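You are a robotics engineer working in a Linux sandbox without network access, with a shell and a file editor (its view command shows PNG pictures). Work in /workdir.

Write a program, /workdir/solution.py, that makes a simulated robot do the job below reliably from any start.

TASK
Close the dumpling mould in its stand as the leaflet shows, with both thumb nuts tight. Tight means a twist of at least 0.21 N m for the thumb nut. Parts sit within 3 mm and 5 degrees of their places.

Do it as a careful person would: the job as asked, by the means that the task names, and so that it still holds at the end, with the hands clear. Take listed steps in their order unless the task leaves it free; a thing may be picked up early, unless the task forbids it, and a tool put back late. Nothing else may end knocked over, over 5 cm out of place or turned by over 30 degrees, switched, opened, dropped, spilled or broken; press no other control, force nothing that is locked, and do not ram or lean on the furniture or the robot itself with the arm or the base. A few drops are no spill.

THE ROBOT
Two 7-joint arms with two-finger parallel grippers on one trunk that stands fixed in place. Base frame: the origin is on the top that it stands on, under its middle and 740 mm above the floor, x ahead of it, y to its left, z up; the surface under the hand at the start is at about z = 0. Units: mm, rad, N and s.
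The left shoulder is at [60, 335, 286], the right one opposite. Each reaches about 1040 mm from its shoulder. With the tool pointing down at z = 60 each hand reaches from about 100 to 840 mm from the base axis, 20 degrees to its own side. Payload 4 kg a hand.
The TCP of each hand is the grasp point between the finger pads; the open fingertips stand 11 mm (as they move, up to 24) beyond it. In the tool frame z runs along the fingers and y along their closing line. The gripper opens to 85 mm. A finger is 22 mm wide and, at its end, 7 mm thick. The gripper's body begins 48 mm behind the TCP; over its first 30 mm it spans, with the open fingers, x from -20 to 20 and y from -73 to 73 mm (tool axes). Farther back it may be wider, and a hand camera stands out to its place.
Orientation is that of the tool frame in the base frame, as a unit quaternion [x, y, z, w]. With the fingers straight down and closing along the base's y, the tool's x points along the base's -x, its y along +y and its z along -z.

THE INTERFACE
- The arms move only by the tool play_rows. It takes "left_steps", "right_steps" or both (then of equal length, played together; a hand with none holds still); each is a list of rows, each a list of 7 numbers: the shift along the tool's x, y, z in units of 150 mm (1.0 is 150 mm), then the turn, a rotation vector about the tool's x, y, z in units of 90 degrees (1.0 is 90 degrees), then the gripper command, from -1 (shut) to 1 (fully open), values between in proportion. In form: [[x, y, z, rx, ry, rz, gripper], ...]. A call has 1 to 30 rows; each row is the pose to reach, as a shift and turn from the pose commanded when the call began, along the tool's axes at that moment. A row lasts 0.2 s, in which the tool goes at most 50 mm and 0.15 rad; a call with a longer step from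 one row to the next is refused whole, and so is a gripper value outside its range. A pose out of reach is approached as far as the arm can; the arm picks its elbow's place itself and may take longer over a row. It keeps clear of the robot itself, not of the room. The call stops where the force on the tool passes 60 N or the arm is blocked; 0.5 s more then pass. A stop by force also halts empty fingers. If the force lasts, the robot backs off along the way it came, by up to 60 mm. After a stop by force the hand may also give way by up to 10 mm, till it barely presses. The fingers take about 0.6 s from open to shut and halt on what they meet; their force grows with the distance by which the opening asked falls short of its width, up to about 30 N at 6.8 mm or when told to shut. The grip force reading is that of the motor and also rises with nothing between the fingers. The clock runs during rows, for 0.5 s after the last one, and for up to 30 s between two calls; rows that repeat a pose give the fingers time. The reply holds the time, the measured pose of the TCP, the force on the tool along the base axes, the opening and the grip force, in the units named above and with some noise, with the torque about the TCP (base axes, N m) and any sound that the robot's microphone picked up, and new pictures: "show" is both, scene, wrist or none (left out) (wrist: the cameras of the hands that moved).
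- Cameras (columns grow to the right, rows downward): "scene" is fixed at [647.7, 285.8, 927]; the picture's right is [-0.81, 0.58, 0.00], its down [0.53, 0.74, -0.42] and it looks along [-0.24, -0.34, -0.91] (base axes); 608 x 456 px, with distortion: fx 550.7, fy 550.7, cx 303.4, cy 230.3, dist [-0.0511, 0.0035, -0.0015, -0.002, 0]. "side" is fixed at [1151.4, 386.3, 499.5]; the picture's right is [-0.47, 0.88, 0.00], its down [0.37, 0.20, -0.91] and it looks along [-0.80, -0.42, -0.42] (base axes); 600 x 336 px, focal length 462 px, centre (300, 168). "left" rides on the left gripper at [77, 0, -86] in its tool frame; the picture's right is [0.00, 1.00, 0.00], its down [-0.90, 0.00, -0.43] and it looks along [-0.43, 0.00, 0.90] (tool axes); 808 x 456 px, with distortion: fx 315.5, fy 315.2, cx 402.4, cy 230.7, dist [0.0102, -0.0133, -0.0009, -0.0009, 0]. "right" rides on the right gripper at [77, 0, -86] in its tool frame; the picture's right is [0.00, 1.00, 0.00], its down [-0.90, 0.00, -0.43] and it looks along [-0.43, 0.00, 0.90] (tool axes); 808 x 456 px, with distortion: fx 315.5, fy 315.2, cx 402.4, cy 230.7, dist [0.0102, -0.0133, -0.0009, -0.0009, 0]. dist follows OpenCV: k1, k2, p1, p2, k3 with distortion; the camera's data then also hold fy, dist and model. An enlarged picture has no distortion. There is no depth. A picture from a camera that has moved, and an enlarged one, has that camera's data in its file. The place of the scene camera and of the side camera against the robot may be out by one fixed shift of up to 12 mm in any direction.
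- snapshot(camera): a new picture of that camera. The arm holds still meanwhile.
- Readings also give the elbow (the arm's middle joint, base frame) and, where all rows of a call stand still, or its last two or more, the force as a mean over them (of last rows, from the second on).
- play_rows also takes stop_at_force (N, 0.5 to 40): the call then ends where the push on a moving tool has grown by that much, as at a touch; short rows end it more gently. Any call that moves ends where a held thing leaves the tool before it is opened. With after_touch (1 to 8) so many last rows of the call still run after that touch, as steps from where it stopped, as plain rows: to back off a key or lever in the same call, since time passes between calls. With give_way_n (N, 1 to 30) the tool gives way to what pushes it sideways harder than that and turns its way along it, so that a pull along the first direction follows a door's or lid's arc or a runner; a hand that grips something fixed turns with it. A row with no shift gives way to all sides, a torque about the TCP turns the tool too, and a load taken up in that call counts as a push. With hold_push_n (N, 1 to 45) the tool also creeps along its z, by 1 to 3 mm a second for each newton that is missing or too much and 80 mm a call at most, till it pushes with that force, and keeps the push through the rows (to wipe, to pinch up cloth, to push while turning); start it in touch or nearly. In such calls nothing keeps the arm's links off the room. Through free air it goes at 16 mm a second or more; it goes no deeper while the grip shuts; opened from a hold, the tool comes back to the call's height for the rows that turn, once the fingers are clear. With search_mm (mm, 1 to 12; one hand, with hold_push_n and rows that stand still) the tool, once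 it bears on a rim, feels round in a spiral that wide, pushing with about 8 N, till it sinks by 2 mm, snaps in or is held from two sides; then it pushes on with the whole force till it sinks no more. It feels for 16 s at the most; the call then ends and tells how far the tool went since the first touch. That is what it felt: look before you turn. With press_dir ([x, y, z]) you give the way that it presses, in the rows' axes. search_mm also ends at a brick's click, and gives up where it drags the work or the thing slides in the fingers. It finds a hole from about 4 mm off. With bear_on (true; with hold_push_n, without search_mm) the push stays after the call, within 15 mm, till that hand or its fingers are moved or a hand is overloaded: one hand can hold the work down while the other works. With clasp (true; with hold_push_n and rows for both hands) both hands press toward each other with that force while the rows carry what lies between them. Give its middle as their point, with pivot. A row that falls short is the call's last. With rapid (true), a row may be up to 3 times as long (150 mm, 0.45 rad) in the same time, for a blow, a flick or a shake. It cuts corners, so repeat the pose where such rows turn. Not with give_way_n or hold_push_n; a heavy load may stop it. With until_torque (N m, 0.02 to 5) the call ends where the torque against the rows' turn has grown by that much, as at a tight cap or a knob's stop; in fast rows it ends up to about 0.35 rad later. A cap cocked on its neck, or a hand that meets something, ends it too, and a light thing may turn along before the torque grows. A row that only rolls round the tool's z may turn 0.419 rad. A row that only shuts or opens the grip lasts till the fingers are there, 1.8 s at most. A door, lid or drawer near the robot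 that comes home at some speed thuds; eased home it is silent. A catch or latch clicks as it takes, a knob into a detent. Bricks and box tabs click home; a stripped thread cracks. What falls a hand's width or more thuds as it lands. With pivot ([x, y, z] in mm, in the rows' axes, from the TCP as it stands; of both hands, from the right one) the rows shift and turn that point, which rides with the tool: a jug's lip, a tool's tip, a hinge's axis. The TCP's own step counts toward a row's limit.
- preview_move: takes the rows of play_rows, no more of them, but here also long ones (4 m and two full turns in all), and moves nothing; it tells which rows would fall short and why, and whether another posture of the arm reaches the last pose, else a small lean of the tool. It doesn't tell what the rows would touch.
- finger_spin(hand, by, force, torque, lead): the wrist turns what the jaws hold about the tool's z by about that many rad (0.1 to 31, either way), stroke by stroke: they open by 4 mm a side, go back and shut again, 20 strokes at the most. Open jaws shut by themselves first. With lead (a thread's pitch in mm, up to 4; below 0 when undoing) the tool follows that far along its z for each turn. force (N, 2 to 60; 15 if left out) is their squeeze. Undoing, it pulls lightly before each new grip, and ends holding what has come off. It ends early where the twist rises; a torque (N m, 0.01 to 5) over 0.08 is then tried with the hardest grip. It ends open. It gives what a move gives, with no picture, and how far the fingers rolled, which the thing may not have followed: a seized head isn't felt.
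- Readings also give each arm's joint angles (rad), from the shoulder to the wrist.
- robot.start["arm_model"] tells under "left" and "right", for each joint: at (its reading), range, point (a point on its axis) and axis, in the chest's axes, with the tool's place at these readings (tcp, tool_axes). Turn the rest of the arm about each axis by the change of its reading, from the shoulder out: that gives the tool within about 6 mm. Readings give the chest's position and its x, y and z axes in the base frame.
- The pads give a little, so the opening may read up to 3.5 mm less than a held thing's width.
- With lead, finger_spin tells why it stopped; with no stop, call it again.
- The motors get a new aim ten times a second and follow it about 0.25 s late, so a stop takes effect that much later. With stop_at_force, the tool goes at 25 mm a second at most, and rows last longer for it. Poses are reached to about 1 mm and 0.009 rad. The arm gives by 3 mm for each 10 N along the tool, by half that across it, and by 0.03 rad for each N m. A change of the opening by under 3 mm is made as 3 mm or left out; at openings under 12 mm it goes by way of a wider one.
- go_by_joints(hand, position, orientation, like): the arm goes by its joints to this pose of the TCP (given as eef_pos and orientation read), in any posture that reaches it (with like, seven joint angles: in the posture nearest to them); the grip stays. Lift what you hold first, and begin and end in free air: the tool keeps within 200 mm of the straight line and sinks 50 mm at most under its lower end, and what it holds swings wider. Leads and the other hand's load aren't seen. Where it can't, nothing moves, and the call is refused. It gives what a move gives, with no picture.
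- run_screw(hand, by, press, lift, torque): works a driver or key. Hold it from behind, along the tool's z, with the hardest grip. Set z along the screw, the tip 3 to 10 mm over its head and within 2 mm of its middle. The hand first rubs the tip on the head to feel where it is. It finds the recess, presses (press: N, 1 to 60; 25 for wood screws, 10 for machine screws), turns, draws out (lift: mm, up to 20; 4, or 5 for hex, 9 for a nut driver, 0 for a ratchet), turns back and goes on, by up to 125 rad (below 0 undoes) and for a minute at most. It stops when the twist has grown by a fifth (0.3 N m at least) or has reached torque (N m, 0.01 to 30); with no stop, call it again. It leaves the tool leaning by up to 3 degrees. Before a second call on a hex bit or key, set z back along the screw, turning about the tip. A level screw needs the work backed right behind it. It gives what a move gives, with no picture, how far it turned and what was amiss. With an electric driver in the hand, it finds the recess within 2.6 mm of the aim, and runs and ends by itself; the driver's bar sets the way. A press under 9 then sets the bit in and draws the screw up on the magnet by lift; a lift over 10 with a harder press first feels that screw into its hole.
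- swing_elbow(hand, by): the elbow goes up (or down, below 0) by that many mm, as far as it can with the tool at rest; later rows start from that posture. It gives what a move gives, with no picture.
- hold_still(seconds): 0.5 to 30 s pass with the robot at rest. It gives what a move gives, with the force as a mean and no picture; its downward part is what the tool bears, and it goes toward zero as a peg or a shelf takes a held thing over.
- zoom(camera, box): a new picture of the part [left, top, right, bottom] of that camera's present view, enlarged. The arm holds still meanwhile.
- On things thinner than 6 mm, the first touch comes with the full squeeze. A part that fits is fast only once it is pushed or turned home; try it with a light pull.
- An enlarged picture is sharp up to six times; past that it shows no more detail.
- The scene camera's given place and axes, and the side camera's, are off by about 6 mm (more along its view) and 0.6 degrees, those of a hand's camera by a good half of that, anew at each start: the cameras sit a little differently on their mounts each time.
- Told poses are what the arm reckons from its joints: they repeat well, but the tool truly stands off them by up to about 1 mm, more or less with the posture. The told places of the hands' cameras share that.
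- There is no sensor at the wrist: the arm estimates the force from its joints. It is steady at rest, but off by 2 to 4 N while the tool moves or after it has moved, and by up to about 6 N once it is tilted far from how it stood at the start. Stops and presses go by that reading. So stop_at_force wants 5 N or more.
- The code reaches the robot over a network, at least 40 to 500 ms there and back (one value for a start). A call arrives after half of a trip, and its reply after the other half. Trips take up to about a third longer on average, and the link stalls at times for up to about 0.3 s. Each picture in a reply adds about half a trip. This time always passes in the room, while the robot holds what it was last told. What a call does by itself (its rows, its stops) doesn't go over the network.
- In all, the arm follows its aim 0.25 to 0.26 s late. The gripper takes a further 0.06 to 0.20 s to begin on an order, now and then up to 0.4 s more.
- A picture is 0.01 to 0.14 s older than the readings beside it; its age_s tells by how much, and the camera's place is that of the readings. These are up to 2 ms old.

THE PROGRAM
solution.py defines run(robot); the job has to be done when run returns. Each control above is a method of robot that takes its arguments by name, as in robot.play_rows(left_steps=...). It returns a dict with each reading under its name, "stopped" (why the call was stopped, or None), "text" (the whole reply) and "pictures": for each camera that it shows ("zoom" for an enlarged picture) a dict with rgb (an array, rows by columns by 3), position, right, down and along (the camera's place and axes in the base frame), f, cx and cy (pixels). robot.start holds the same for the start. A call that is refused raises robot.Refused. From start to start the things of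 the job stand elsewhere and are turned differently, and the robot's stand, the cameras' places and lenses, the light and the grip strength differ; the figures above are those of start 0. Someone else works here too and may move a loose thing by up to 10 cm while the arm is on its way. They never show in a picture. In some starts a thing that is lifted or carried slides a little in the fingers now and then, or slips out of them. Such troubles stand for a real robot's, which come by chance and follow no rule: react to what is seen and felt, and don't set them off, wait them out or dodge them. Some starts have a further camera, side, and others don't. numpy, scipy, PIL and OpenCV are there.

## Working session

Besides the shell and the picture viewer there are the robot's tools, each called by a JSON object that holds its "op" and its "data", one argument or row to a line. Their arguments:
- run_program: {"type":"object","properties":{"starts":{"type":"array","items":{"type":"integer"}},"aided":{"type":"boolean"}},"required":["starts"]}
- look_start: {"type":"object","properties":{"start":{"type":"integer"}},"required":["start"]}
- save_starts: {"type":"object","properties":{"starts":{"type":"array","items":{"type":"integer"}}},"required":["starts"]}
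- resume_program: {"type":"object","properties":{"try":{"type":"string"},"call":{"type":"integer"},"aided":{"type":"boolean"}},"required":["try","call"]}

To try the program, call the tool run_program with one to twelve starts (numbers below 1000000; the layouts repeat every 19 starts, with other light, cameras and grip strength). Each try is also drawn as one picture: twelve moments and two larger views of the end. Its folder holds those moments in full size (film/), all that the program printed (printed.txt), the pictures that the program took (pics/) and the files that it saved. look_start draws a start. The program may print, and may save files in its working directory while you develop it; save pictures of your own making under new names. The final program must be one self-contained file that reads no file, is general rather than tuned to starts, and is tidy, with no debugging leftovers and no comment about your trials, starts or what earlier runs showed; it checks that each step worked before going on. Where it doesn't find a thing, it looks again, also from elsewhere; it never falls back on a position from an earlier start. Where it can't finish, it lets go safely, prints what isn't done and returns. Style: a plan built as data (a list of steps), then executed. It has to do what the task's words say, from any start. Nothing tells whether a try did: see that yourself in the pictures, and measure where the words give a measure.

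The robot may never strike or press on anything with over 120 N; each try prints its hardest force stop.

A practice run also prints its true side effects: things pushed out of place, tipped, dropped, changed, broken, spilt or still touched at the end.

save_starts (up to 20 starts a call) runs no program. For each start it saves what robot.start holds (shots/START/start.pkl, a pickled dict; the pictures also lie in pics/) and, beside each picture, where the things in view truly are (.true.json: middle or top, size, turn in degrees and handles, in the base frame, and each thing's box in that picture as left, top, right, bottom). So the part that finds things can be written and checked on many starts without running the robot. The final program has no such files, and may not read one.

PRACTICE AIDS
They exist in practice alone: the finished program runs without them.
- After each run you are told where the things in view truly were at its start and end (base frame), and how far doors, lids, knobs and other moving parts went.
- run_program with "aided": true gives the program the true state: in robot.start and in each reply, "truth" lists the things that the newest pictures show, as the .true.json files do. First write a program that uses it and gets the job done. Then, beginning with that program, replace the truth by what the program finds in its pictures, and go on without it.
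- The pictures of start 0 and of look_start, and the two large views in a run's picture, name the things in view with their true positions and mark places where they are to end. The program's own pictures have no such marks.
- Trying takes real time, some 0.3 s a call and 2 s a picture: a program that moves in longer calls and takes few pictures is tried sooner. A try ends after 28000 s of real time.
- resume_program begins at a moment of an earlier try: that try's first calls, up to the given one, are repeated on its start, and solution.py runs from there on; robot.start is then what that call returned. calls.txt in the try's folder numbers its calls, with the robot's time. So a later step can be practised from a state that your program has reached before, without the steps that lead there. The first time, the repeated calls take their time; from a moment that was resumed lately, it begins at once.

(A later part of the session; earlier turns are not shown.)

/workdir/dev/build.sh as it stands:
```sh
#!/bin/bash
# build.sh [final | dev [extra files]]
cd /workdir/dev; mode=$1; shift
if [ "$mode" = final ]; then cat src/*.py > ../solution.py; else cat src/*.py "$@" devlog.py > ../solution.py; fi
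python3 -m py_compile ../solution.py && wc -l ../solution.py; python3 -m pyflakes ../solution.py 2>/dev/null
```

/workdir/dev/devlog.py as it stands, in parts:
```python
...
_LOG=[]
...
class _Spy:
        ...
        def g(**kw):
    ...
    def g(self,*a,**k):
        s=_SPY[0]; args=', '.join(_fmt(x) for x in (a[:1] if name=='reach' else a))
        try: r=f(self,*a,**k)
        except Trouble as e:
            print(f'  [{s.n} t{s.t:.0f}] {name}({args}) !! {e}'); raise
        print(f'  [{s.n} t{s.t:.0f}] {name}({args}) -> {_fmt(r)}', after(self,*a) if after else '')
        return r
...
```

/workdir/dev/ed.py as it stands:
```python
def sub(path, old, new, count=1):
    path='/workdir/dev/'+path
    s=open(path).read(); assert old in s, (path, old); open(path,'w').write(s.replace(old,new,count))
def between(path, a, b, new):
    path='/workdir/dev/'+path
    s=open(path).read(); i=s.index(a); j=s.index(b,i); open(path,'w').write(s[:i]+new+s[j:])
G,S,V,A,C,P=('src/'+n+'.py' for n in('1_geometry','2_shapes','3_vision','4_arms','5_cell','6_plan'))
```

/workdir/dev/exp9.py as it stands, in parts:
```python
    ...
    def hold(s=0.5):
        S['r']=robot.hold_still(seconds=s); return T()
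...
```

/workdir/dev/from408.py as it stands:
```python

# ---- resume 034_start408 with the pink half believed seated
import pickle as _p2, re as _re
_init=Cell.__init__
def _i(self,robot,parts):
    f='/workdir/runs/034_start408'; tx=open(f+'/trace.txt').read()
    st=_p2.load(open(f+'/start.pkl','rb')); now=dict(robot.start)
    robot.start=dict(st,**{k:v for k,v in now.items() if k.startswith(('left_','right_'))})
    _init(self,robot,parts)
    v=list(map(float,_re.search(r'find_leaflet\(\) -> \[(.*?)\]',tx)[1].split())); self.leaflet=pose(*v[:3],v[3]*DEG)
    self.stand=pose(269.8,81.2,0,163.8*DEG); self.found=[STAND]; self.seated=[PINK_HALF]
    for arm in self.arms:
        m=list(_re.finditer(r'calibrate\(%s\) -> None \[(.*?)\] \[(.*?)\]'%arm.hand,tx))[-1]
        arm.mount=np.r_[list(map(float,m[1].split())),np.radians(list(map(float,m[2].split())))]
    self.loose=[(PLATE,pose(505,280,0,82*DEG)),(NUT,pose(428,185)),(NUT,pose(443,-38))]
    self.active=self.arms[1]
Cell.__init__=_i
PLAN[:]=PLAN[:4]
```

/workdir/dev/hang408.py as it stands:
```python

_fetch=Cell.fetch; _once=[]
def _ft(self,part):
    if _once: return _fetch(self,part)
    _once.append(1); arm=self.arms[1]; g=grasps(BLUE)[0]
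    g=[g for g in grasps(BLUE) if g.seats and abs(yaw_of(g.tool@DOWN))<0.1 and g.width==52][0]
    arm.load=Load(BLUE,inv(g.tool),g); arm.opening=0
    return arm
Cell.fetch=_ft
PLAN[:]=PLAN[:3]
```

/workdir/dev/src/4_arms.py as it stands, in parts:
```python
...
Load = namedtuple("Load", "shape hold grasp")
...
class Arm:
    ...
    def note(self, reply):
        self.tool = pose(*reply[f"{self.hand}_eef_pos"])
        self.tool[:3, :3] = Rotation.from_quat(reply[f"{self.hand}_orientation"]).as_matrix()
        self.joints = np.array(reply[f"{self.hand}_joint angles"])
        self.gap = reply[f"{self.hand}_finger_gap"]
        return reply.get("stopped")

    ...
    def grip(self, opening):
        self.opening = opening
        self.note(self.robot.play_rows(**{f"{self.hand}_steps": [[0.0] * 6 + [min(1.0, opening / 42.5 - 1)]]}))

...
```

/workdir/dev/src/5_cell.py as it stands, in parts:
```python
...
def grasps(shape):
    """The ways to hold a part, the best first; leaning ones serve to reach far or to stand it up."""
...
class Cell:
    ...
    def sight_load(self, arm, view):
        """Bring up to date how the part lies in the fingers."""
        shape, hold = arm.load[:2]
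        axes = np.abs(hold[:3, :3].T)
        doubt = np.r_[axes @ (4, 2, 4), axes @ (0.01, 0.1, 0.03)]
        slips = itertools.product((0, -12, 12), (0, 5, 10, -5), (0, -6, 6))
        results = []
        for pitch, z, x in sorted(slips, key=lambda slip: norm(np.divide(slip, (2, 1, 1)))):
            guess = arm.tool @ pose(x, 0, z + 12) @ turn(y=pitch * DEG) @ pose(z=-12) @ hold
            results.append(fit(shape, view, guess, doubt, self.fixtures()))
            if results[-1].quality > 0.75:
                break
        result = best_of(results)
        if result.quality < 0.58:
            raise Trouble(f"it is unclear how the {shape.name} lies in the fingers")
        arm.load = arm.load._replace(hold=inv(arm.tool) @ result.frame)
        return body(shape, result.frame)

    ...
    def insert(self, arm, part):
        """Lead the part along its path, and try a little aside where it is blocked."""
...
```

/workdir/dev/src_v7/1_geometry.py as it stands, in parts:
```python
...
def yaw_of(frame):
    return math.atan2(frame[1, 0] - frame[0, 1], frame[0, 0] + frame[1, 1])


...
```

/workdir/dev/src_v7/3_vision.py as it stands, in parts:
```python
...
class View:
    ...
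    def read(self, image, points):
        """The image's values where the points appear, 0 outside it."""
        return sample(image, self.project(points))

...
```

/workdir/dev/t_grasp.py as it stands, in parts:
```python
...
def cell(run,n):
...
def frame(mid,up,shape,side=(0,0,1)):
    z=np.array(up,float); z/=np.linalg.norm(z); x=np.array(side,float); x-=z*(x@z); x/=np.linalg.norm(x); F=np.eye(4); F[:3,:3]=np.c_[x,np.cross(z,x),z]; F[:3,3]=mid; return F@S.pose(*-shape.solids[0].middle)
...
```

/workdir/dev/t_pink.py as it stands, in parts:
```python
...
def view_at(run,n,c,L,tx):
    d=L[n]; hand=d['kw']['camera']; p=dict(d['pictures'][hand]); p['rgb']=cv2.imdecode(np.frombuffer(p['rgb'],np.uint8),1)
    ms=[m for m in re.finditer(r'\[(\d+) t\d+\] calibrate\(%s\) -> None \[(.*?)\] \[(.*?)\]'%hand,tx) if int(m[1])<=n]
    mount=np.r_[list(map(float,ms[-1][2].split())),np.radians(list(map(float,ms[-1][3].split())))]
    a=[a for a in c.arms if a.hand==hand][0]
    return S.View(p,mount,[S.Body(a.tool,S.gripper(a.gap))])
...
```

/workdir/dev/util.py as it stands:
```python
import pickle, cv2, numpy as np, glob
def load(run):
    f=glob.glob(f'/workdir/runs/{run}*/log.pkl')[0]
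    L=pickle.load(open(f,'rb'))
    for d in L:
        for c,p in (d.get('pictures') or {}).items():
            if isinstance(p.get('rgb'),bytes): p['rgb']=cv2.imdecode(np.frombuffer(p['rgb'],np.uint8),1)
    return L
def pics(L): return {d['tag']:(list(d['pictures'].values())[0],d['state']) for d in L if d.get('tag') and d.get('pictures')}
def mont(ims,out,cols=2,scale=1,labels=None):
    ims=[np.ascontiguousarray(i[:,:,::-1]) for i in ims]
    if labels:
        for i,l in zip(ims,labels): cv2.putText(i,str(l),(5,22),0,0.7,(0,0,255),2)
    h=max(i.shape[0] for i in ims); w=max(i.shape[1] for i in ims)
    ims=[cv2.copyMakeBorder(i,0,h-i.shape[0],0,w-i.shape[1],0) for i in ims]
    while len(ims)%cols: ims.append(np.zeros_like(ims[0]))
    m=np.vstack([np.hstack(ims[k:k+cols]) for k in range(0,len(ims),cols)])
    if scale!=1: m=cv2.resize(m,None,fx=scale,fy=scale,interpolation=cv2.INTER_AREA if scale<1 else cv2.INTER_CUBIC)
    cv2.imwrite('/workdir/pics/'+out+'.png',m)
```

View /workdir/pics/a.png

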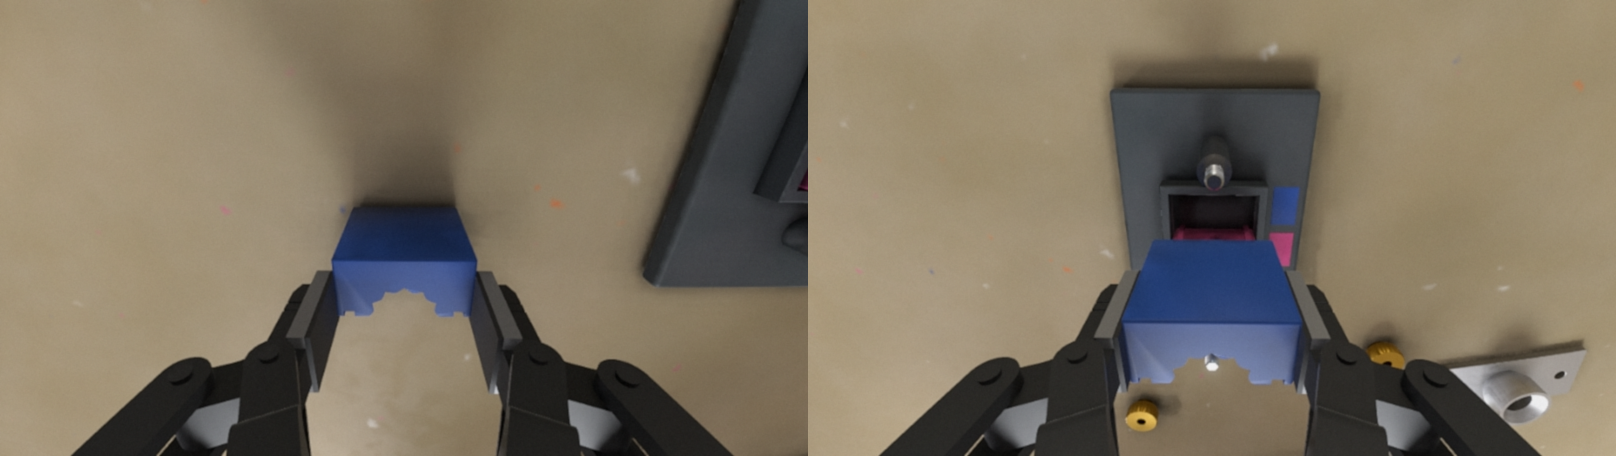

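```bash
cd /workdir/dev; python3 - <<'E'
s=open('hang408.py').read()
s=s.replace("    arm.load=Load(","    arm.grip(56); arm.grip(56); arm.grip(0); print('  hang',arm.gap,[(x['centre'],x['tilt']) for x in _LOG[-1]['truth'] if 'blue' in x['name']])\n    arm.load=Load(")
open('hang408.py','w').write(s)
E
./build.sh dev from408.py hang408.py
```

```text
1946 ../solution.py
```

{"op": "resume_program", "data": {
  "try": "034_start408",
  "call": 160,
  "aided": true
}}

```text
start 408: the program ran to its end; ended at 350 s after 58 calls; force stops 0; side effects: none; picture: runs/038_start408/film.png
truly, at the start (base frame, mm): mould stand middle [271.0, 81.0, 41.0], turned 164.0 degrees; pink mould half middle [302.0, 207.0, 26.0], turned -164.0 degrees; blue mould half middle [489.0, -151.0, 26.0], turned 31.0 degrees; funnel plate middle [496.0, 289.0, 16.0], turned 84.0 degrees; thumb nut middle [428.0, 185.0, 9.0], turned -170.0 degrees; thumb nut middle [443.0, -38.0, 9.0], turned 107.0 degrees; leaflet middle [667.0, -11.0, 133.0], turned -90.0 degrees
truly, at the end (base frame, mm): mould stand middle [271.0, 81.0, 41.0], turned 164.0 degrees; pink mould half middle [282.0, 78.0, 40.0], turned 163.0 degrees; blue mould half middle [258.0, 86.0, 40.0], turned -17.0 degrees; funnel plate middle [496.0, 289.0, 16.0], turned 84.0 degrees; thumb nut middle [428.0, 185.0, 9.0], turned -170.0 degrees; thumb nut middle [443.0, -38.0, 9.0], turned 107.0 degrees
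Could not slide the blue half down beside it: it is unclear how the blue half lies in the fingers.
cpu 8 calls 58
```

```bash
cd /workdir; grep -v "refresh\|blot\|check_unm" runs/038_start408/trace.txt | cut -c1-180 | head -70
```

```text
  [0 t0] has_got_in(blue half) -> False 
  hang 52.4 [([277.0, -117.0, 26.0], 0)]
  [7 t277] reach(right) -> True at [255.7   84.7  124.8  -16.1    0.11] q [ 0.62  0.71 -0.81  1.72  0.6   0.98  1.2 ] droop 35 gap 52.0
    best_of -> Fit([256.46  83.62  90.32 -16.12   4.32] q0.58 n58) (0.0s)
  [8 t277] sight_load(right, _) -> Body([256.46  83.62  90.32 -16.12   4.32]) hold [-1.1  -0.82 34.48] [ 0.09 -4.43 -0.03]
  [8 t277] sight_stand(_, (Body([256.46  83.62  90.32 -16.12   4.32]))) -> Fit([269.74  81.22  -0.01 163.74   0.01] q0.85 n172) 
  [9 t280] feel([257.77  85.62 106.46 -16.23   4.44]) -> True err [ 0.13 -0.22  0.34] F [0.6, 0.0, -0.7]
    best_of -> Fit([255.11  85.51  73.69 -16.16   6.99] q0.58 n55) (0.0s)
  [10 t280] sight_load(right, _) !! it is unclear how the blue half lies in the fingers
  [10 t280] insert(right, blue half) !! it is unclear how the blue half lies in the fingers
  [10 t280] place(blue half) !! it is unclear how the blue half lies in the fingers
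Could not slide the blue half down beside it: it is unclear how the blue half lies in the fingers.
  [18 t293] reach(right) -> True at [272.7  -59.3   67.4  -16.34   4.28] q [ 0.53  0.56 -0.43  2.13  0.29  0.55  1.7 ] droop 8 gap 52.0
      [19] STOPPED stopped in row 3 (right hand): the force on the tool changed by as much as was asked; the commanded pose now lies on the row's line, as far along as t
  [22 t298] put_down(right) -> None 
  [25 t302] reach(right) -> True at [269.7   80.6  145.1  -16.1    0.36] q [ 0.79  0.58 -0.46  1.69  0.3   0.94  1.5 ] droop 9 gap 62.3
  [26 t302] sight_stand(_) -> Fit([269.9   81.34   0.07 163.66   0.03] q0.87 n251) 
    best_of -> Fit([282.4   77.11  14.42 163.57   0.16] q1.00 n118) (0.0s)
  [26 t302] confirm(_, pink half) -> 0.42 
  [26 t302] recover(None) -> None 
  [26 t302] has_got_in(blue half) -> False 
  [29 t305] reach(right) -> True at [271.   -60.1  145.6  -16.1    0.26] q [ 0.51  0.36 -0.51  2.07  0.26  0.77  1.68] droop 6 gap 62.3
    best_of -> Fit([266.77 -61.28  -0.06 -16.32   0.01] q0.97 n126) (0.1s)
    best_of -> Fit([440.38 -37.4   -0.     0.     0.  ] q0.72 n58) (0.0s)
    best_of -> Fit([424.58 -45.76  17.01  67.04 180.  ] q0.41 n45) (0.0s)
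    best_of -> Fit([ 328.48 -159.7     0.      0.      0.  ] q0.00 n0) (0.0s)
  [30 t305] inspect(right, blue half, [270.98 -59.7    2.94 -16.3    0.06]) -> [266.77 -61.28  -0.06 -16.32   0.01] 
  [33 t313] reach(right) -> True at [266.8  -61.4   77.9  163.56   0.26] q [ 1.06  0.46  0.19  2.18 -0.17  0.52 -1.02] droop 1 gap 70.4
  [33 t313] approach(blue half, [266.77 -61.28  -0.06 -16.32   0.01]) -> (right, Grasp([  0.    0.   40.2 180.    0. ] w52 m18 c0.0), True) 
  [36 t317] feel([266.2  -61.09  39.83 162.64   0.03]) -> True err [-0.2   0.19 -0.33] F [0.8, 1.1, -0.2]
  [39 t321] pick(right, blue half, [266.77 -61.28  -0.06 -16.32   0.01], Grasp([  0.    0.   40.2 180.    0. ] w52 m18 c0.0)) -> None at [266.1  -60.9   67.1  162.62   0.26] q [ 1.
  [41 t324] reach(right) -> True at [256.4   85.   123.9  163.56   0.11] q [ 1.28  0.56  0.23  1.74 -0.16  0.85 -1.26] droop 2 gap 52.0
    best_of -> Fit([257.16  85.68  79.38 -16.3    0.55] q0.93 n128) (0.0s)
  [42 t324] sight_load(right, _) -> Body([257.16  85.68  79.38 -16.3    0.55]) hold [ 0.62 -0.88 44.51] [  -1.04    0.06 -179.86]
  [42 t324] sight_stand(_, (Body([257.16  85.68  79.38 -16.3    0.55]))) -> Fit([269.74  81.28   0.08 163.66   0.03] q0.91 n167) 
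  [43 t326] feel([255.66  84.46 116.52 163.52   0.66]) -> True err [-0.46  0.14 -0.02] F [2.1, -0.2, -0.5]
    best_of -> Fit([255.55  84.24  71.64 -16.44   0.11] q0.93 n141) (0.0s)
  [44 t326] sight_load(right, _) -> Body([255.55  84.24  71.64 -16.44   0.11]) hold [ 0.88  0.19 44.86] [  0.85  -0.03 180.  ]
  [44 t326] sight_stand(_, (Body([255.55  84.24  71.64 -16.44   0.11]))) -> Fit([269.77  81.25   0.12 163.65   0.02] q0.98 n175) 
  [46 t330] feel([255.66  85.56 103.86 163.65   0.54]) -> True err [-0.26  0.54  0.04] F [1.6, 1.9, 0.1]
  [47 t334] feel([255.66  85.56  76.06 163.65   0.54]) -> True err [-0.56  0.14 -0.46] F [-0.1, -0.6, 1.0]
  [48 t335] feel([256.9   85.2   73.06 163.65   0.54]) -> True err [-0.5   0.8  -0.36] F [-1.6, -0.4, 1.3]
  [49 t337] feel([256.9   85.2   65.06 163.65   0.54]) -> True err [-0.3   1.    0.04] F [1.9, 0.9, 0.5]
      [50] STOPPED stopped in row 4 (right hand): the force on the tool changed by as much as was asked; the commanded pose now lies on the row's line, as far along as t
  [50 t339] feel([256.9   85.2   57.86 163.65   0.54]) -> False err [-0.1   0.9   6.54] F [1.8, 0.5, 0.6]
    best_of -> Fit([257.    85.86  12.98 -16.8    1.11] q0.85 n53) (0.0s)
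  [51 t339] sight_load(right, _) -> Body([257.    85.86  12.98 -16.8    1.11]) hold [ 0.78  0.2  51.41] [  2.65  -0.11 179.62]
  [51 t339] insert(right, blue half) -> None 
  [55 t343] sight_stand(_) -> Fit([269.97  81.29   0.02 163.64   0.03] q0.81 n206) 
    best_of -> Fit([282.74  77.6   14.59 162.97   0.06] q0.99 n89) (0.0s)
  [55 t343] confirm(_, pink half) -> 0.59 
  [55 t343] sight_stand(_) -> Fit([269.99  81.29   0.02 163.63   0.03] q0.83 n211) 
    best_of -> Fit([257.44  85.62  14.32 -16.29   0.24] q0.98 n64) (0.0s)
  [55 t343] confirm(_, blue half) -> 0.32 
  [55 t343] place(blue half) -> None 
  [58 t350] reach(right) -> True at [ 321.2  -659.8   380.1    47.29    0.26] q [-0.11  0.41  1.25  1.35 -0.39  1.64 -1.02] droop 25 gap 62.1
```

```bash
cd /workdir/dev; python3 - <<'E'
from ed import *
sub(C,"slips = itertools.product((0, -12, 12), (0, 5, 10, -5), (0, -6, 6))","slips = itertools.product((0, -12, 12), range(-5, 30 if shape.is_half else 15, 5), (0, -6, 6))")
E
./build.sh final; cat > t_hang.py <<'E'
import sys,re,pickle,time; sys.path.insert(0,'/workdir'); import solution as S, numpy as np, cv2
from t_grasp import cell
from t_pink import view_at
c,_=cell('034_start408',160); tx=open('/workdir/runs/034_start408/trace.txt').read().replace('[132 t212] calibrate','[1 t212] calibrate')
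L={d['n']:d for d in pickle.load(open('/workdir/runs/038_start408/log.pkl','rb'))}
c.seated=[S.PINK_HALF]
for n in (8,10):
    a=c.arms[1]; a.note(L[n]['state']); g=[g for g in S.grasps(S.BLUE) if g.seats and abs(S.yaw_of(g.tool@S.DOWN))<0.1 and g.width==52][0]
    a.load=S.Load(S.BLUE,np.linalg.inv(g.tool),g); v=view_at(None,n,c,L,tx); t=time.time()
    b=S.best_of; S.best_of=lambda r:(print(len(r),b(r).quality),b(r))[1]
    print(c.sight_load(a,v).frame[:3,3],a.load.hold[:3,3],[(x['centre'],x['tilt']) for x in L[n]['truth'] if 'blue' in x['name']],time.time()-t); S.best_of=b
E
python3 t_hang.py; grep -h -B1 "sight_load.*Body" ../runs/03[24]_*/trace.txt | grep -o " q[01]\.[0-9]* n[0-9]*" | sort | head -30 | tr '\n' ' '
```

```text
1810 ../solution.py
43 0.8782608695652174
[254.8   84.37  56.76] [ 0.64 -0.55 68.04] [([256.0, 85.0, 84.0], 0)] 0.8895056247711182
43 0.8278688524590164
[252.15  86.63  38.99] [ 0.65 -0.37 68.06] [([255.0, 86.0, 65.0], 4)] 0.849259614944458
 q0.80 n104  q0.80 n98  q0.81 n60  q0.82 n101  q0.82 n102  q0.82 n95  q0.83 n39  q0.83 n63  q0.85 n117  q0.85 n118  q0.85 n53  q0.85 n94  q0.86 n107  q0.86 n112  q0.86 n112  q0.86 n118  q0.86 n51  q0.86 n89  q0.87 n101  q0.87 n102  q0.87 n110  q0.87 n41  q0.87 n54  q0.87 n54  q0.87 n97  q0.88 n102  q0.88 n112  q0.88 n122  q0.88 n134  q0.88 n157 
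```

```bash
cd /workdir/runs; for f in 02[4-9]_*/trace.txt 03[0-6]*/trace.txt; do grep -B1 "sight_load" $f | grep -o " q0\.[0-7][0-9] n[0-9]*" | sed "s|^|$f|"; done | sort -k2 | head -20
```

```text
026_start7/trace.txt q0.52 n90
027_start5/trace.txt q0.55 n44
027_start5/trace.txt q0.56 n45
027_start5/trace.txt q0.56 n45
027_start5/trace.txt q0.60 n48
027_start5/trace.txt q0.60 n48
027_start5/trace.txt q0.60 n48
027_start219/trace.txt q0.61 n49
027_start5/trace.txt q0.62 n50
026_start14/trace.txt q0.65 n52
027_start219/trace.txt q0.68 n54
027_start219/trace.txt q0.69 n55
027_start219/trace.txt q0.69 n55
027_start219/trace.txt q0.69 n55
027_start219/trace.txt q0.69 n55
026_start14/trace.txt q0.70 n56
027_start7/trace.txt q0.70 n56
026_start12/trace.txt q0.72 n58
024_start17/trace.txt q0.74 n59
024_start17/trace.txt q0.74 n59
```

```bash
cd /workdir/dev; ./build.sh final; awk 'length>120{print FILENAME": "FNR": "length}' ../solution.py; cp ../solution.py final_b.py; grep -n "open(\|pickle\|truth\|debug" ../solution.py
```

```text
1810 ../solution.py
1081:def is_open(frame, grasp, bodies):
1383:        if not is_open(frame, grasp, bodies):
1504:        sequels = list(itertools.islice((way for way in grasps(shape) if is_open(grasp.rest, way, [])), 4))
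1641:    def confirm_open(self, view):
1657:            self.confirm_open(arm.look())
1659:            self.confirm_open(self.look_at_stand(self.active))
1741:                    self.confirm_open(self.look_at_stand(arm))
```

{"op": "run_program", "data": {
  "starts": [1012,1013,1014,1015,1016,1017,1018,1019,1020,1021,1022,1023]
}}

```text
start 1012: the program ran to its end; ended at 871 s after 386 calls; force stops 0; side effects: none; picture: runs/039_start1012/film.png
truly, at the start (base frame, mm): mould stand middle [519.0, 104.0, 41.0], turned 27.0 degrees; pink mould half middle [723.0, 104.0, 26.0], turned 73.0 degrees; blue mould half middle [315.0, 63.0, 26.0], turned -158.0 degrees; funnel plate middle [758.0, -100.0, 16.0], turned -40.0 degrees; thumb nut middle [529.0, -51.0, 9.0], turned -130.0 degrees; thumb nut middle [256.0, -30.0, 9.0], turned 134.0 degrees; leaflet middle [421.0, -280.0, 133.0], turned 177.0 degrees
truly, at the end (base frame, mm): mould stand middle [518.0, 105.0, 41.0], turned 27.0 degrees; pink mould half middle [507.0, 99.0, 40.0], turned 27.0 degrees; blue mould half middle [530.0, 110.0, 40.0], turned -153.0 degrees; funnel plate middle [518.0, 104.0, 82.0], turned 27.0 degrees; thumb nut middle [472.0, 81.0, 80.0], turned -76.0 degrees; thumb nut middle [564.0, 129.0, 80.0], turned 156.0 degrees
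Could not put the pink half in the stand: the pink half has moved.
Could not put the pink half in the stand: the left arm has no clear way to its goal.
The thumb nut by the pink half is down and bears a twist of 0.21 N m.
The thumb nut by the blue half is down and bears a twist of 0.21 N m.

start 1013: the program ran to its end; ended at 825 s after 345 calls; force stops 0; side effects: none; picture: runs/039_start1013/film.png
truly, at the start (base frame, mm): mould stand middle [365.0, -50.0, 41.0], turned 129.0 degrees; pink mould half middle [160.0, -61.0, 26.0], turned -90.0 degrees; blue mould half middle [560.0, 38.0, 26.0], turned 118.0 degrees; funnel plate middle [173.0, 107.0, 16.0], turned 121.0 degrees; thumb nut middle [586.0, -71.0, 9.0], turned 63.0 degrees; thumb nut middle [681.0, 36.0, 9.0], turned -4.0 degrees; leaflet middle [414.0, 334.0, 133.0], turned -1.0 degrees
truly, at the end (base frame, mm): mould stand middle [366.0, -51.0, 41.0], turned 129.0 degrees; pink mould half middle [373.0, -60.0, 40.0], turned 129.0 degrees; blue mould half middle [358.0, -41.0, 40.0], turned -51.0 degrees; funnel plate middle [366.0, -51.0, 82.0], turned 129.0 degrees; thumb nut middle [398.0, -91.0, 80.0], turned 98.0 degrees; thumb nut middle [333.0, -10.0, 80.0], turned 0.0 degrees
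The thumb nut by the pink half is down and bears a twist of 0.21 N m.
The thumb nut by the blue half is down and bears a twist of 0.21 N m.

start 1014: the program ran to its end; ended at 751 s after 319 calls; force stops 0; side effects: none; picture: runs/039_start1014/film.png
truly, at the start (base frame, mm): mould stand middle [357.0, 66.0, 41.0], turned 76.0 degrees; pink mould half middle [273.0, 244.0, 26.0], turned 179.0 degrees; blue mould half middle [388.0, -97.0, 26.0], turned -132.0 degrees; funnel plate middle [501.0, 304.0, 16.0], turned -95.0 degrees; thumb nut middle [500.0, -63.0, 9.0], turned -89.0 degrees; thumb nut middle [517.0, -138.0, 9.0], turned 173.0 degrees; leaflet middle [673.0, 112.0, 133.0], turned -83.0 degrees
truly, at the end (base frame, mm): mould stand middle [358.0, 66.0, 41.0], turned 75.0 degrees; pink mould half middle [355.0, 54.0, 40.0], turned 75.0 degrees; blue mould half middle [362.0, 79.0, 40.0], turned -105.0 degrees; funnel plate middle [359.0, 66.0, 82.0], turned -105.0 degrees; thumb nut middle [345.0, 16.0, 80.0], turned -84.0 degrees; thumb nut middle [371.0, 117.0, 80.0], turned -154.0 degrees
The thumb nut by the pink half is down and bears a twist of 0.21 N m.
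The thumb nut by the blue half is down and bears a twist of 0.21 N m.

start 1015: the program ran to its end; ended at 830 s after 419 calls; force stops 0; side effects: none; picture: runs/039_start1015/film.png
truly, at the start (base frame, mm): mould stand middle [491.0, 95.0, 41.0], turned -89.0 degrees; pink mould half middle [646.0, -63.0, 26.0], turned 94.0 degrees; blue mould half middle [239.0, -40.0, 26.0], turned 96.0 degrees; funnel plate middle [521.0, -132.0, 16.0], turned 162.0 degrees; thumb nut middle [180.0, 22.0, 9.0], turned -90.0 degrees; thumb nut middle [221.0, -167.0, 9.0], turned 26.0 degrees; leaflet middle [475.0, -314.0, 133.0], turned 178.0 degrees
truly, at the end (base frame, mm): mould stand middle [492.0, 97.0, 41.0], turned -89.0 degrees; pink mould half middle [492.0, 109.0, 40.0], turned -89.0 degrees; blue mould half middle [492.0, 83.0, 40.0], turned 91.0 degrees; funnel plate middle [493.0, 97.0, 82.0], turned -88.0 degrees; thumb nut middle [491.0, 149.0, 80.0], turned -35.0 degrees; thumb nut middle [493.0, 45.0, 80.0], turned 80.0 degrees; leaflet middle [475.0, -314.0, 133.0], turned 178.0 degrees
Could not put the pink half in the stand: the right arm was stopped: it fell short of its goal.
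The thumb nut by the pink half is down and bears a twist of 0.21 N m.
The thumb nut by the blue half is down and bears a twist of 0.21 N m.

start 1016: the program ran to its end; ended at 985 s after 413 calls; force stops 0; side effects: none; picture: runs/039_start1016/film.png
truly, at the start (base frame, mm): mould stand middle [271.0, 81.0, 41.0], turned 164.0 degrees; pink mould half middle [302.0, 207.0, 26.0], turned -164.0 degrees; blue mould half middle [489.0, -151.0, 26.0], turned 31.0 degrees; funnel plate middle [496.0, 289.0, 16.0], turned 84.0 degrees; thumb nut middle [428.0, 185.0, 9.0], turned -170.0 degrees; thumb nut middle [443.0, -38.0, 9.0], turned 107.0 degrees; leaflet middle [667.0, -11.0, 133.0], turned -90.0 degrees
truly, at the end (base frame, mm): mould stand middle [271.0, 82.0, 41.0], turned 163.0 degrees; pink mould half middle [282.0, 78.0, 40.0], turned 163.0 degrees; blue mould half middle [258.0, 85.0, 40.0], turned -17.0 degrees; funnel plate middle [270.0, 82.0, 82.0], turned -17.0 degrees; thumb nut middle [320.0, 67.0, 80.0], turned -164.0 degrees; thumb nut middle [221.0, 96.0, 80.0], turned 112.0 degrees
Could not put the pink half in the stand: the pink half slipped out of the fingers.
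Could not put the pink half in the stand: the pink half slipped out of the fingers.
The thumb nut by the pink half is down and bears a twist of 0.21 N m.
The thumb nut by the blue half is down and bears a twist of 0.21 N m.

start 1017: the program ran to its end; ended at 806 s after 351 calls; force stops 0; side effects: none; picture: runs/039_start1017/film.png
truly, at the start (base frame, mm): mould stand middle [428.0, 92.0, 41.0], turned -29.0 degrees; pink mould half middle [592.0, 106.0, 26.0], turned 81.0 degrees; blue mould half middle [431.0, -102.0, 26.0], turned -47.0 degrees; funnel plate middle [787.0, 100.0, 16.0], turned -84.0 degrees; thumb nut middle [457.0, -32.0, 9.0], turned 179.0 degrees; thumb nut middle [232.0, 41.0, 9.0], turned 138.0 degrees; leaflet middle [511.0, -261.0, 133.0], turned 178.0 degrees
truly, at the end (base frame, mm): mould stand middle [427.0, 91.0, 41.0], turned -29.0 degrees; pink mould half middle [416.0, 96.0, 40.0], turned -29.0 degrees; blue mould half middle [438.0, 84.0, 40.0], turned 151.0 degrees; funnel plate middle [427.0, 90.0, 82.0], turned -29.0 degrees; thumb nut middle [382.0, 116.0, 80.0], turned -124.0 degrees; thumb nut middle [473.0, 65.0, 80.0], turned -166.0 degrees
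The thumb nut by the pink half is down and bears a twist of 0.21 N m.
The thumb nut by the blue half is down and bears a twist of 0.21 N m.

start 1018: the program ran to its end; ended at 807 s after 331 calls; force stops 0; side effects: none; picture: runs/039_start1018/film.png
truly, at the start (base frame, mm): mould stand middle [390.0, 139.0, 41.0], turned 166.0 degrees; pink mould half middle [575.0, 70.0, 26.0], turned 105.0 degrees; blue mould half middle [511.0, -88.0, 26.0], turned 76.0 degrees; funnel plate middle [681.0, -78.0, 16.0], turned 150.0 degrees; thumb nut middle [282.0, -94.0, 9.0], turned -68.0 degrees; thumb nut middle [372.0, -115.0, 9.0], turned -54.0 degrees; leaflet middle [432.0, -275.0, 133.0], turned -174.0 degrees
truly, at the end (base frame, mm): mould stand middle [389.0, 138.0, 41.0], turned 165.0 degrees; pink mould half middle [401.0, 136.0, 40.0], turned 166.0 degrees; blue mould half middle [377.0, 142.0, 40.0], turned -14.0 degrees; funnel plate middle [390.0, 139.0, 82.0], turned 165.0 degrees; thumb nut middle [339.0, 151.0, 80.0], turned -30.0 degrees; thumb nut middle [440.0, 125.0, 80.0], turned -16.0 degrees
The thumb nut by the pink half is down and bears a twist of 0.21 N m.
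The thumb nut by the blue half is down and bears a twist of 0.21 N m.

start 1019: the program ran to its end; ended at 798 s after 311 calls; force stops 0; side effects: none; picture: runs/039_start1019/film.png
truly, at the start (base frame, mm): mould stand middle [325.0, 59.0, 41.0], turned 110.0 degrees; pink mould half middle [337.0, 204.0, 26.0], turned -144.0 degrees; blue mould half middle [480.0, -69.0, 26.0], turned -103.0 degrees; funnel plate middle [348.0, 405.0, 16.0], turned -17.0 degrees; thumb nut middle [486.0, 52.0, 9.0], turned 103.0 degrees; thumb nut middle [433.0, -234.0, 9.0], turned 80.0 degrees; leaflet middle [680.0, 150.0, 133.0], turned -87.0 degrees
truly, at the end (base frame, mm): mould stand middle [323.0, 58.0, 41.0], turned 110.0 degrees; pink mould half middle [327.0, 46.0, 40.0], turned 110.0 degrees; blue mould half middle [319.0, 70.0, 40.0], turned -70.0 degrees; funnel plate middle [324.0, 58.0, 82.0], turned -70.0 degrees; thumb nut middle [341.0, 9.0, 80.0], turned 121.0 degrees; thumb nut middle [306.0, 107.0, 80.0], turned 123.0 degrees
The thumb nut by the pink half is down and bears a twist of 0.21 N m.
The thumb nut by the blue half is down and bears a twist of 0.21 N m.

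start 1020: the program ran to its end; ended at 764 s after 338 calls; force stops 0; side effects: none; picture: runs/039_start1020/film.png
truly, at the start (base frame, mm): mould stand middle [226.0, 140.0, 41.0], turned -14.0 degrees; pink mould half middle [270.0, 324.0, 26.0], turned 174.0 degrees; blue mould half middle [306.0, -130.0, 26.0], turned 137.0 degrees; funnel plate middle [415.0, 301.0, 16.0], turned -153.0 degrees; thumb nut middle [295.0, 2.0, 9.0], turned 123.0 degrees; thumb nut middle [366.0, -14.0, 9.0], turned 172.0 degrees; leaflet middle [633.0, 216.0, 133.0], turned -91.0 degrees
truly, at the end (base frame, mm): mould stand middle [226.0, 139.0, 41.0], turned -15.0 degrees; pink mould half middle [214.0, 142.0, 40.0], turned -15.0 degrees; blue mould half middle [239.0, 136.0, 40.0], turned 165.0 degrees; funnel plate middle [226.0, 139.0, 82.0], turned 165.0 degrees; thumb nut middle [175.0, 153.0, 80.0], turned 177.0 degrees; thumb nut middle [276.0, 126.0, 80.0], turned -140.0 degrees
Could not start the first thumb nut: the thumb nut slipped out of the fingers.
The thumb nut by the pink half is down and bears a twist of 0.21 N m.
The thumb nut by the blue half is down and bears a twist of 0.21 N m.

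start 1021: the program ran to its end; ended at 732 s after 307 calls; force stops 0; side effects: none; picture: runs/039_start1021/film.png
truly, at the start (base frame, mm): mould stand middle [210.0, 36.0, 41.0], turned -67.0 degrees; pink mould half middle [163.0, 202.0, 26.0], turned -167.0 degrees; blue mould half middle [397.0, -141.0, 26.0], turned -27.0 degrees; funnel plate middle [433.0, 227.0, 16.0], turned 111.0 degrees; thumb nut middle [343.0, 140.0, 9.0], turned 57.0 degrees; thumb nut middle [463.0, -13.0, 9.0], turned 131.0 degrees; leaflet middle [631.0, -8.0, 133.0], turned -94.0 degrees
truly, at the end (base frame, mm): mould stand middle [211.0, 37.0, 41.0], turned -67.0 degrees; pink mould half middle [206.0, 48.0, 40.0], turned -67.0 degrees; blue mould half middle [216.0, 25.0, 40.0], turned 113.0 degrees; funnel plate middle [212.0, 37.0, 82.0], turned 113.0 degrees; thumb nut middle [191.0, 85.0, 80.0], turned 104.0 degrees; thumb nut middle [231.0, -11.0, 80.0], turned 177.0 degrees
The thumb nut by the pink half is down and bears a twist of 0.21 N m.
The thumb nut by the blue half is down and bears a twist of 0.21 N m.

start 1022: the program ran to its end; ended at 7426 s after 2401 calls; force stops 0; side effects: none; picture: runs/039_start1022/film.png
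truly, at the start (base frame, mm): mould stand middle [658.0, -89.0, 41.0], turned 179.0 degrees; pink mould half middle [570.0, 38.0, 26.0], turned 103.0 degrees; blue mould half middle [347.0, 158.0, 26.0], turned 178.0 degrees; funnel plate middle [446.0, -80.0, 16.0], turned 16.0 degrees; thumb nut middle [493.0, 216.0, 9.0], turned 9.0 degrees; thumb nut middle [209.0, 62.0, 9.0], turned -35.0 degrees; leaflet middle [459.0, -274.0, 133.0], turned -178.0 degrees
truly, at the end (base frame, mm): mould stand middle [658.0, -91.0, 41.0], turned 179.0 degrees; pink mould half middle [670.0, -91.0, 40.0], turned 179.0 degrees; blue mould half middle [645.0, -90.0, 40.0], turned -1.0 degrees; funnel plate middle [659.0, -90.0, 82.0], turned -1.0 degrees; thumb nut middle [710.0, -91.0, 80.0], turned 1.0 degrees; thumb nut middle [606.0, -90.0, 80.0], turned -43.0 degrees
Could not put the pink half in the stand: the pink half has moved.
Could not tighten the first thumb nut: the thumb nut by the pink half does not sit right.
Could not start the first thumb nut: the thumb nut has moved.
Could not start the first thumb nut: the thumb nut can't be found.
Could not start the first thumb nut: the thumb nut can't be found.
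Could not start the first thumb nut: the thumb nut can't be found.
Could not start the first thumb nut: the thumb nut can't be found.
Could not start the first thumb nut: the thumb nut can't be found.
Could not start the first thumb nut: the thumb nut can't be found.
Could not start the first thumb nut: the thumb nut can't be found.
Could not start the first thumb nut: the thumb nut can't be found.
Could not start the first thumb nut: the thumb nut can't be found.
Could not start the first thumb nut: the thumb nut can't be found.
Could not tighten the second thumb nut: the right arm has no clear way to its goal.
The thumb nut by the blue half is down and bears a twist of 0.21 N m.
Not done: start the first thumb nut.
Not done: tighten the first thumb nut.

start 1023: the program ran to its end; ended at 922 s after 372 calls; force stops 0; side effects: none; picture: runs/039_start1023/film.png
truly, at the start (base frame, mm): mould stand middle [425.0, 44.0, 41.0], turned 102.0 degrees; pink mould half middle [406.0, 225.0, 26.0], turned -173.0 degrees; blue mould half middle [406.0, -126.0, 26.0], turned -26.0 degrees; funnel plate middle [449.0, 370.0, 16.0], turned 4.0 degrees; thumb nut middle [227.0, 68.0, 9.0], turned -22.0 degrees; thumb nut middle [285.0, 79.0, 9.0], turned 94.0 degrees; leaflet middle [663.0, 115.0, 133.0], turned -94.0 degrees
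truly, at the end (base frame, mm): mould stand middle [426.0, 44.0, 41.0], turned 102.0 degrees; pink mould half middle [429.0, 33.0, 40.0], turned 102.0 degrees; blue mould half middle [424.0, 57.0, 40.0], turned -78.0 degrees; funnel plate middle [427.0, 45.0, 82.0], turned -79.0 degrees; thumb nut middle [416.0, 95.0, 80.0], turned 46.0 degrees; thumb nut middle [437.0, -6.0, 80.0], turned 177.0 degrees
Could not put the pink half in the stand: the pink half slipped out of the fingers.
Could not start the first thumb nut: the thumb nut has moved.
Could not start the first thumb nut: the thumb nut slipped out of the fingers.
The thumb nut by the pink half is down and bears a twist of 0.21 N m.
The thumb nut by the blue half is down and bears a twist of 0.21 N m.
```

```bash
cd /workdir; cat dev/t_m.py; ls runs/039_start1022/pics/*.png | sed 's|.*/||' | head -75 | tr '\n' ' '; echo; grep -n "finger_spin\|go_by" runs/039_start1022/calls.txt | head -20; grep snapshot runs/039_start1022/calls.txt | head -70 | awk '{printf "%s@%s ", $1,$2}'
```

```text
import sys, cv2, glob, numpy as np
run, lo, hi = sys.argv[1], int(sys.argv[2]), int(sys.argv[3])
cols = int(sys.argv[4]) if len(sys.argv) > 4 else 6
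fs = [f for f in sorted(glob.glob(f'/workdir/runs/{run}/pics/*.png')) if lo <= int(f.split('/')[-1].split('_')[0]) <= hi]
ims = []
for f in fs:
    im = cv2.imread(f)
    if im.shape[1] == 808: im = im[60:456, 170:634]
    im = cv2.resize(im, (1560 // cols, int(1560 // cols * 396 / 464)), interpolation=cv2.INTER_AREA)
    cv2.putText(im, f.split('/')[-1][:-4], (4, 16), 0, 0.5, (0, 0, 255), 2)
    ims.append(im)
while len(ims) % cols: ims.append(np.zeros_like(ims[0]))
cv2.imwrite('/workdir/pics/a.png', np.vstack([np.hstack(ims[k:k + cols]) for k in range(0, len(ims), cols)]))
000_left.png 000_right.png 000_scene.png 000_side.png 001_scene.png 002_left.png 003_right.png 010_scene.png 015_right.png 019_right.png 022_right.png 026_right.png 030_right.png 036_right.png 039_right.png 043_right.png 046_right.png 055_right.png 057_right.png 065_right.png 069_right.png 074_right.png 075_right.png 078_right.png 084_right.png 087_right.png 096_right.png 098_right.png 1003_right.png 1007_right.png 1010_right.png 1016_right.png 1019_right.png 1020_right.png 1023_right.png 1026_right.png 1031_right.png 1035_right.png 1038_right.png 1042_scene.png 1047_right.png 1048_right.png 1051_right.png 1055_right.png 1059_right.png 1062_right.png 1068_right.png 1071_right.png 1072_right.png 1077_right.png 107_right.png 1080_right.png 1087_right.png 1091_right.png 1094_right.png 1098_scene.png 1104_right.png 1105_right.png 1108_right.png 1112_right.png 1118_right.png 111_right.png 1121_right.png 1127_right.png 1130_right.png 1131_right.png 1136_right.png 1139_right.png 1144_right.png 1148_right.png 1151_right.png 1156_right.png 1157_right.png 115_right.png 1160_right.png 
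244:244 474.0 s finger_spin
350:350 730.6 s go_by_joints
402:402 893.9 s go_by_joints
507:507 1208.7 s go_by_joints
559:559 1374.2 s go_by_joints
612:612 1556.5 s go_by_joints
712:712 1910.2 s go_by_joints
768:768 2103.9 s go_by_joints
825:825 2278.0 s go_by_joints
923:923 2618.6 s go_by_joints
975:975 2784.3 s go_by_joints
1030:1030 2942.5 s go_by_joints
1135:1135 3260.2 s go_by_joints
1187:1187 3419.2 s go_by_joints
1240:1240 3583.8 s go_by_joints
1340:1340 3876.1 s go_by_joints
1392:1392 4039.3 s go_by_joints
1449:1449 4213.3 s go_by_joints
1553:1553 4550.1 s go_by_joints
1605:1605 4731.0 s go_by_joints
1@0.1 2@0.2 3@0.4 9@9.4 13@16.0 16@20.4 19@24.5 22@27.5 25@32.6 30@36.4 33@38.6 36@41.5 39@45.1 46@56.9 48@58.7 54@65.9 58@69.5 62@73.9 63@74.3 66@75.8 70@86.3 73@89.9 80@103.1 82@104.9 89@116.3 93@120.1 96@122.8 99@128.4 102@132.0 107@139.5 109@141.1 113@146.3 117@149.9 121@154.1 124@166.4 125@166.6 128@170.2 134@181.0 136@182.8 139@185.8 144@192.6 150@201.2 153@209.8 154@210.0 157@213.6 165@227.3 167@229.1 170@232.1 175@238.5 180@244.8 246@475.2 249@477.5 252@478.9 253@479.2 257@481.7 260@483.4 263@488.1 266@490.8 270@499.4 274@539.0 277@542.7 283@547.7 284@548.0 287@549.7 290@551.3 293@555.0 297@559.9 300@563.8 307@576.3 309@597.0 
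```

```bash
cd /workdir; ls runs/039_start1022/pics/*.png | sed 's|.*/||' | sort -n | sed -n 44,62p | tr '\n' ' '; cd dev; python3 - <<'E'
import glob,cv2,numpy as np
from util import mont
fs=sorted(glob.glob('/workdir/runs/039_start1022/pics/*.png'),key=lambda f:int(f.split('/')[-1].split('_')[0]))
snaps=[int(l.split()[0]) for l in open('/workdir/runs/039_start1022/calls.txt') if 'snapshot' in l]
fs=fs[4:]; m=dict(zip(snaps,fs))
ns=[144,175,180,246,249,252]
print([m[n].split('/')[-1] for n in ns])
mont([cv2.imread(m[n])[:,:,::-1] for n in ns],'a',cols=2,labels=ns)
E
sed -n 176,186p ../runs/039_start1022/calls.txt | tr '\n' ';'; sed -n 236,250p ../runs/039_start1022/calls.txt | tr '\n' ';'
```

```text
164_right.png 170_right.png 176_right.png 180_right.png 181_right.png 184_right.png 193_right.png 195_right.png 199_right.png 204_right.png 210_right.png 287_right.png 290_right.png 293_right.png 294_right.png 298_right.png 301_right.png 305_right.png 308_right.png ['170_right.png', '204_right.png', '210_right.png', '287_right.png', '290_right.png', '293_right.png']
176 239.1 s preview_move;177 242.7 s play_rows;178 243.7 s play_rows;179 244.7 s play_rows;180 244.8 s snapshot;181 246.2 s play_rows;182 247.8 s play_rows;183 249.6 s play_rows;184 252.2 s play_rows;185 256.2 s play_rows;186 258.8 s play_rows;236 437.8 s play_rows;237 442.6 s play_rows;238 443.6 s play_rows;239 447.7 s play_rows;240 452.5 s play_rows;241 457.3 s play_rows;242 458.2 s play_rows;243 461.7 s play_rows;244 474.0 s finger_spin;245 475.2 s play_rows;246 475.2 s snapshot;247 475.8 s preview_move;248 477.4 s play_rows;249 477.5 s snapshot;250 477.8 s preview_move;
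```

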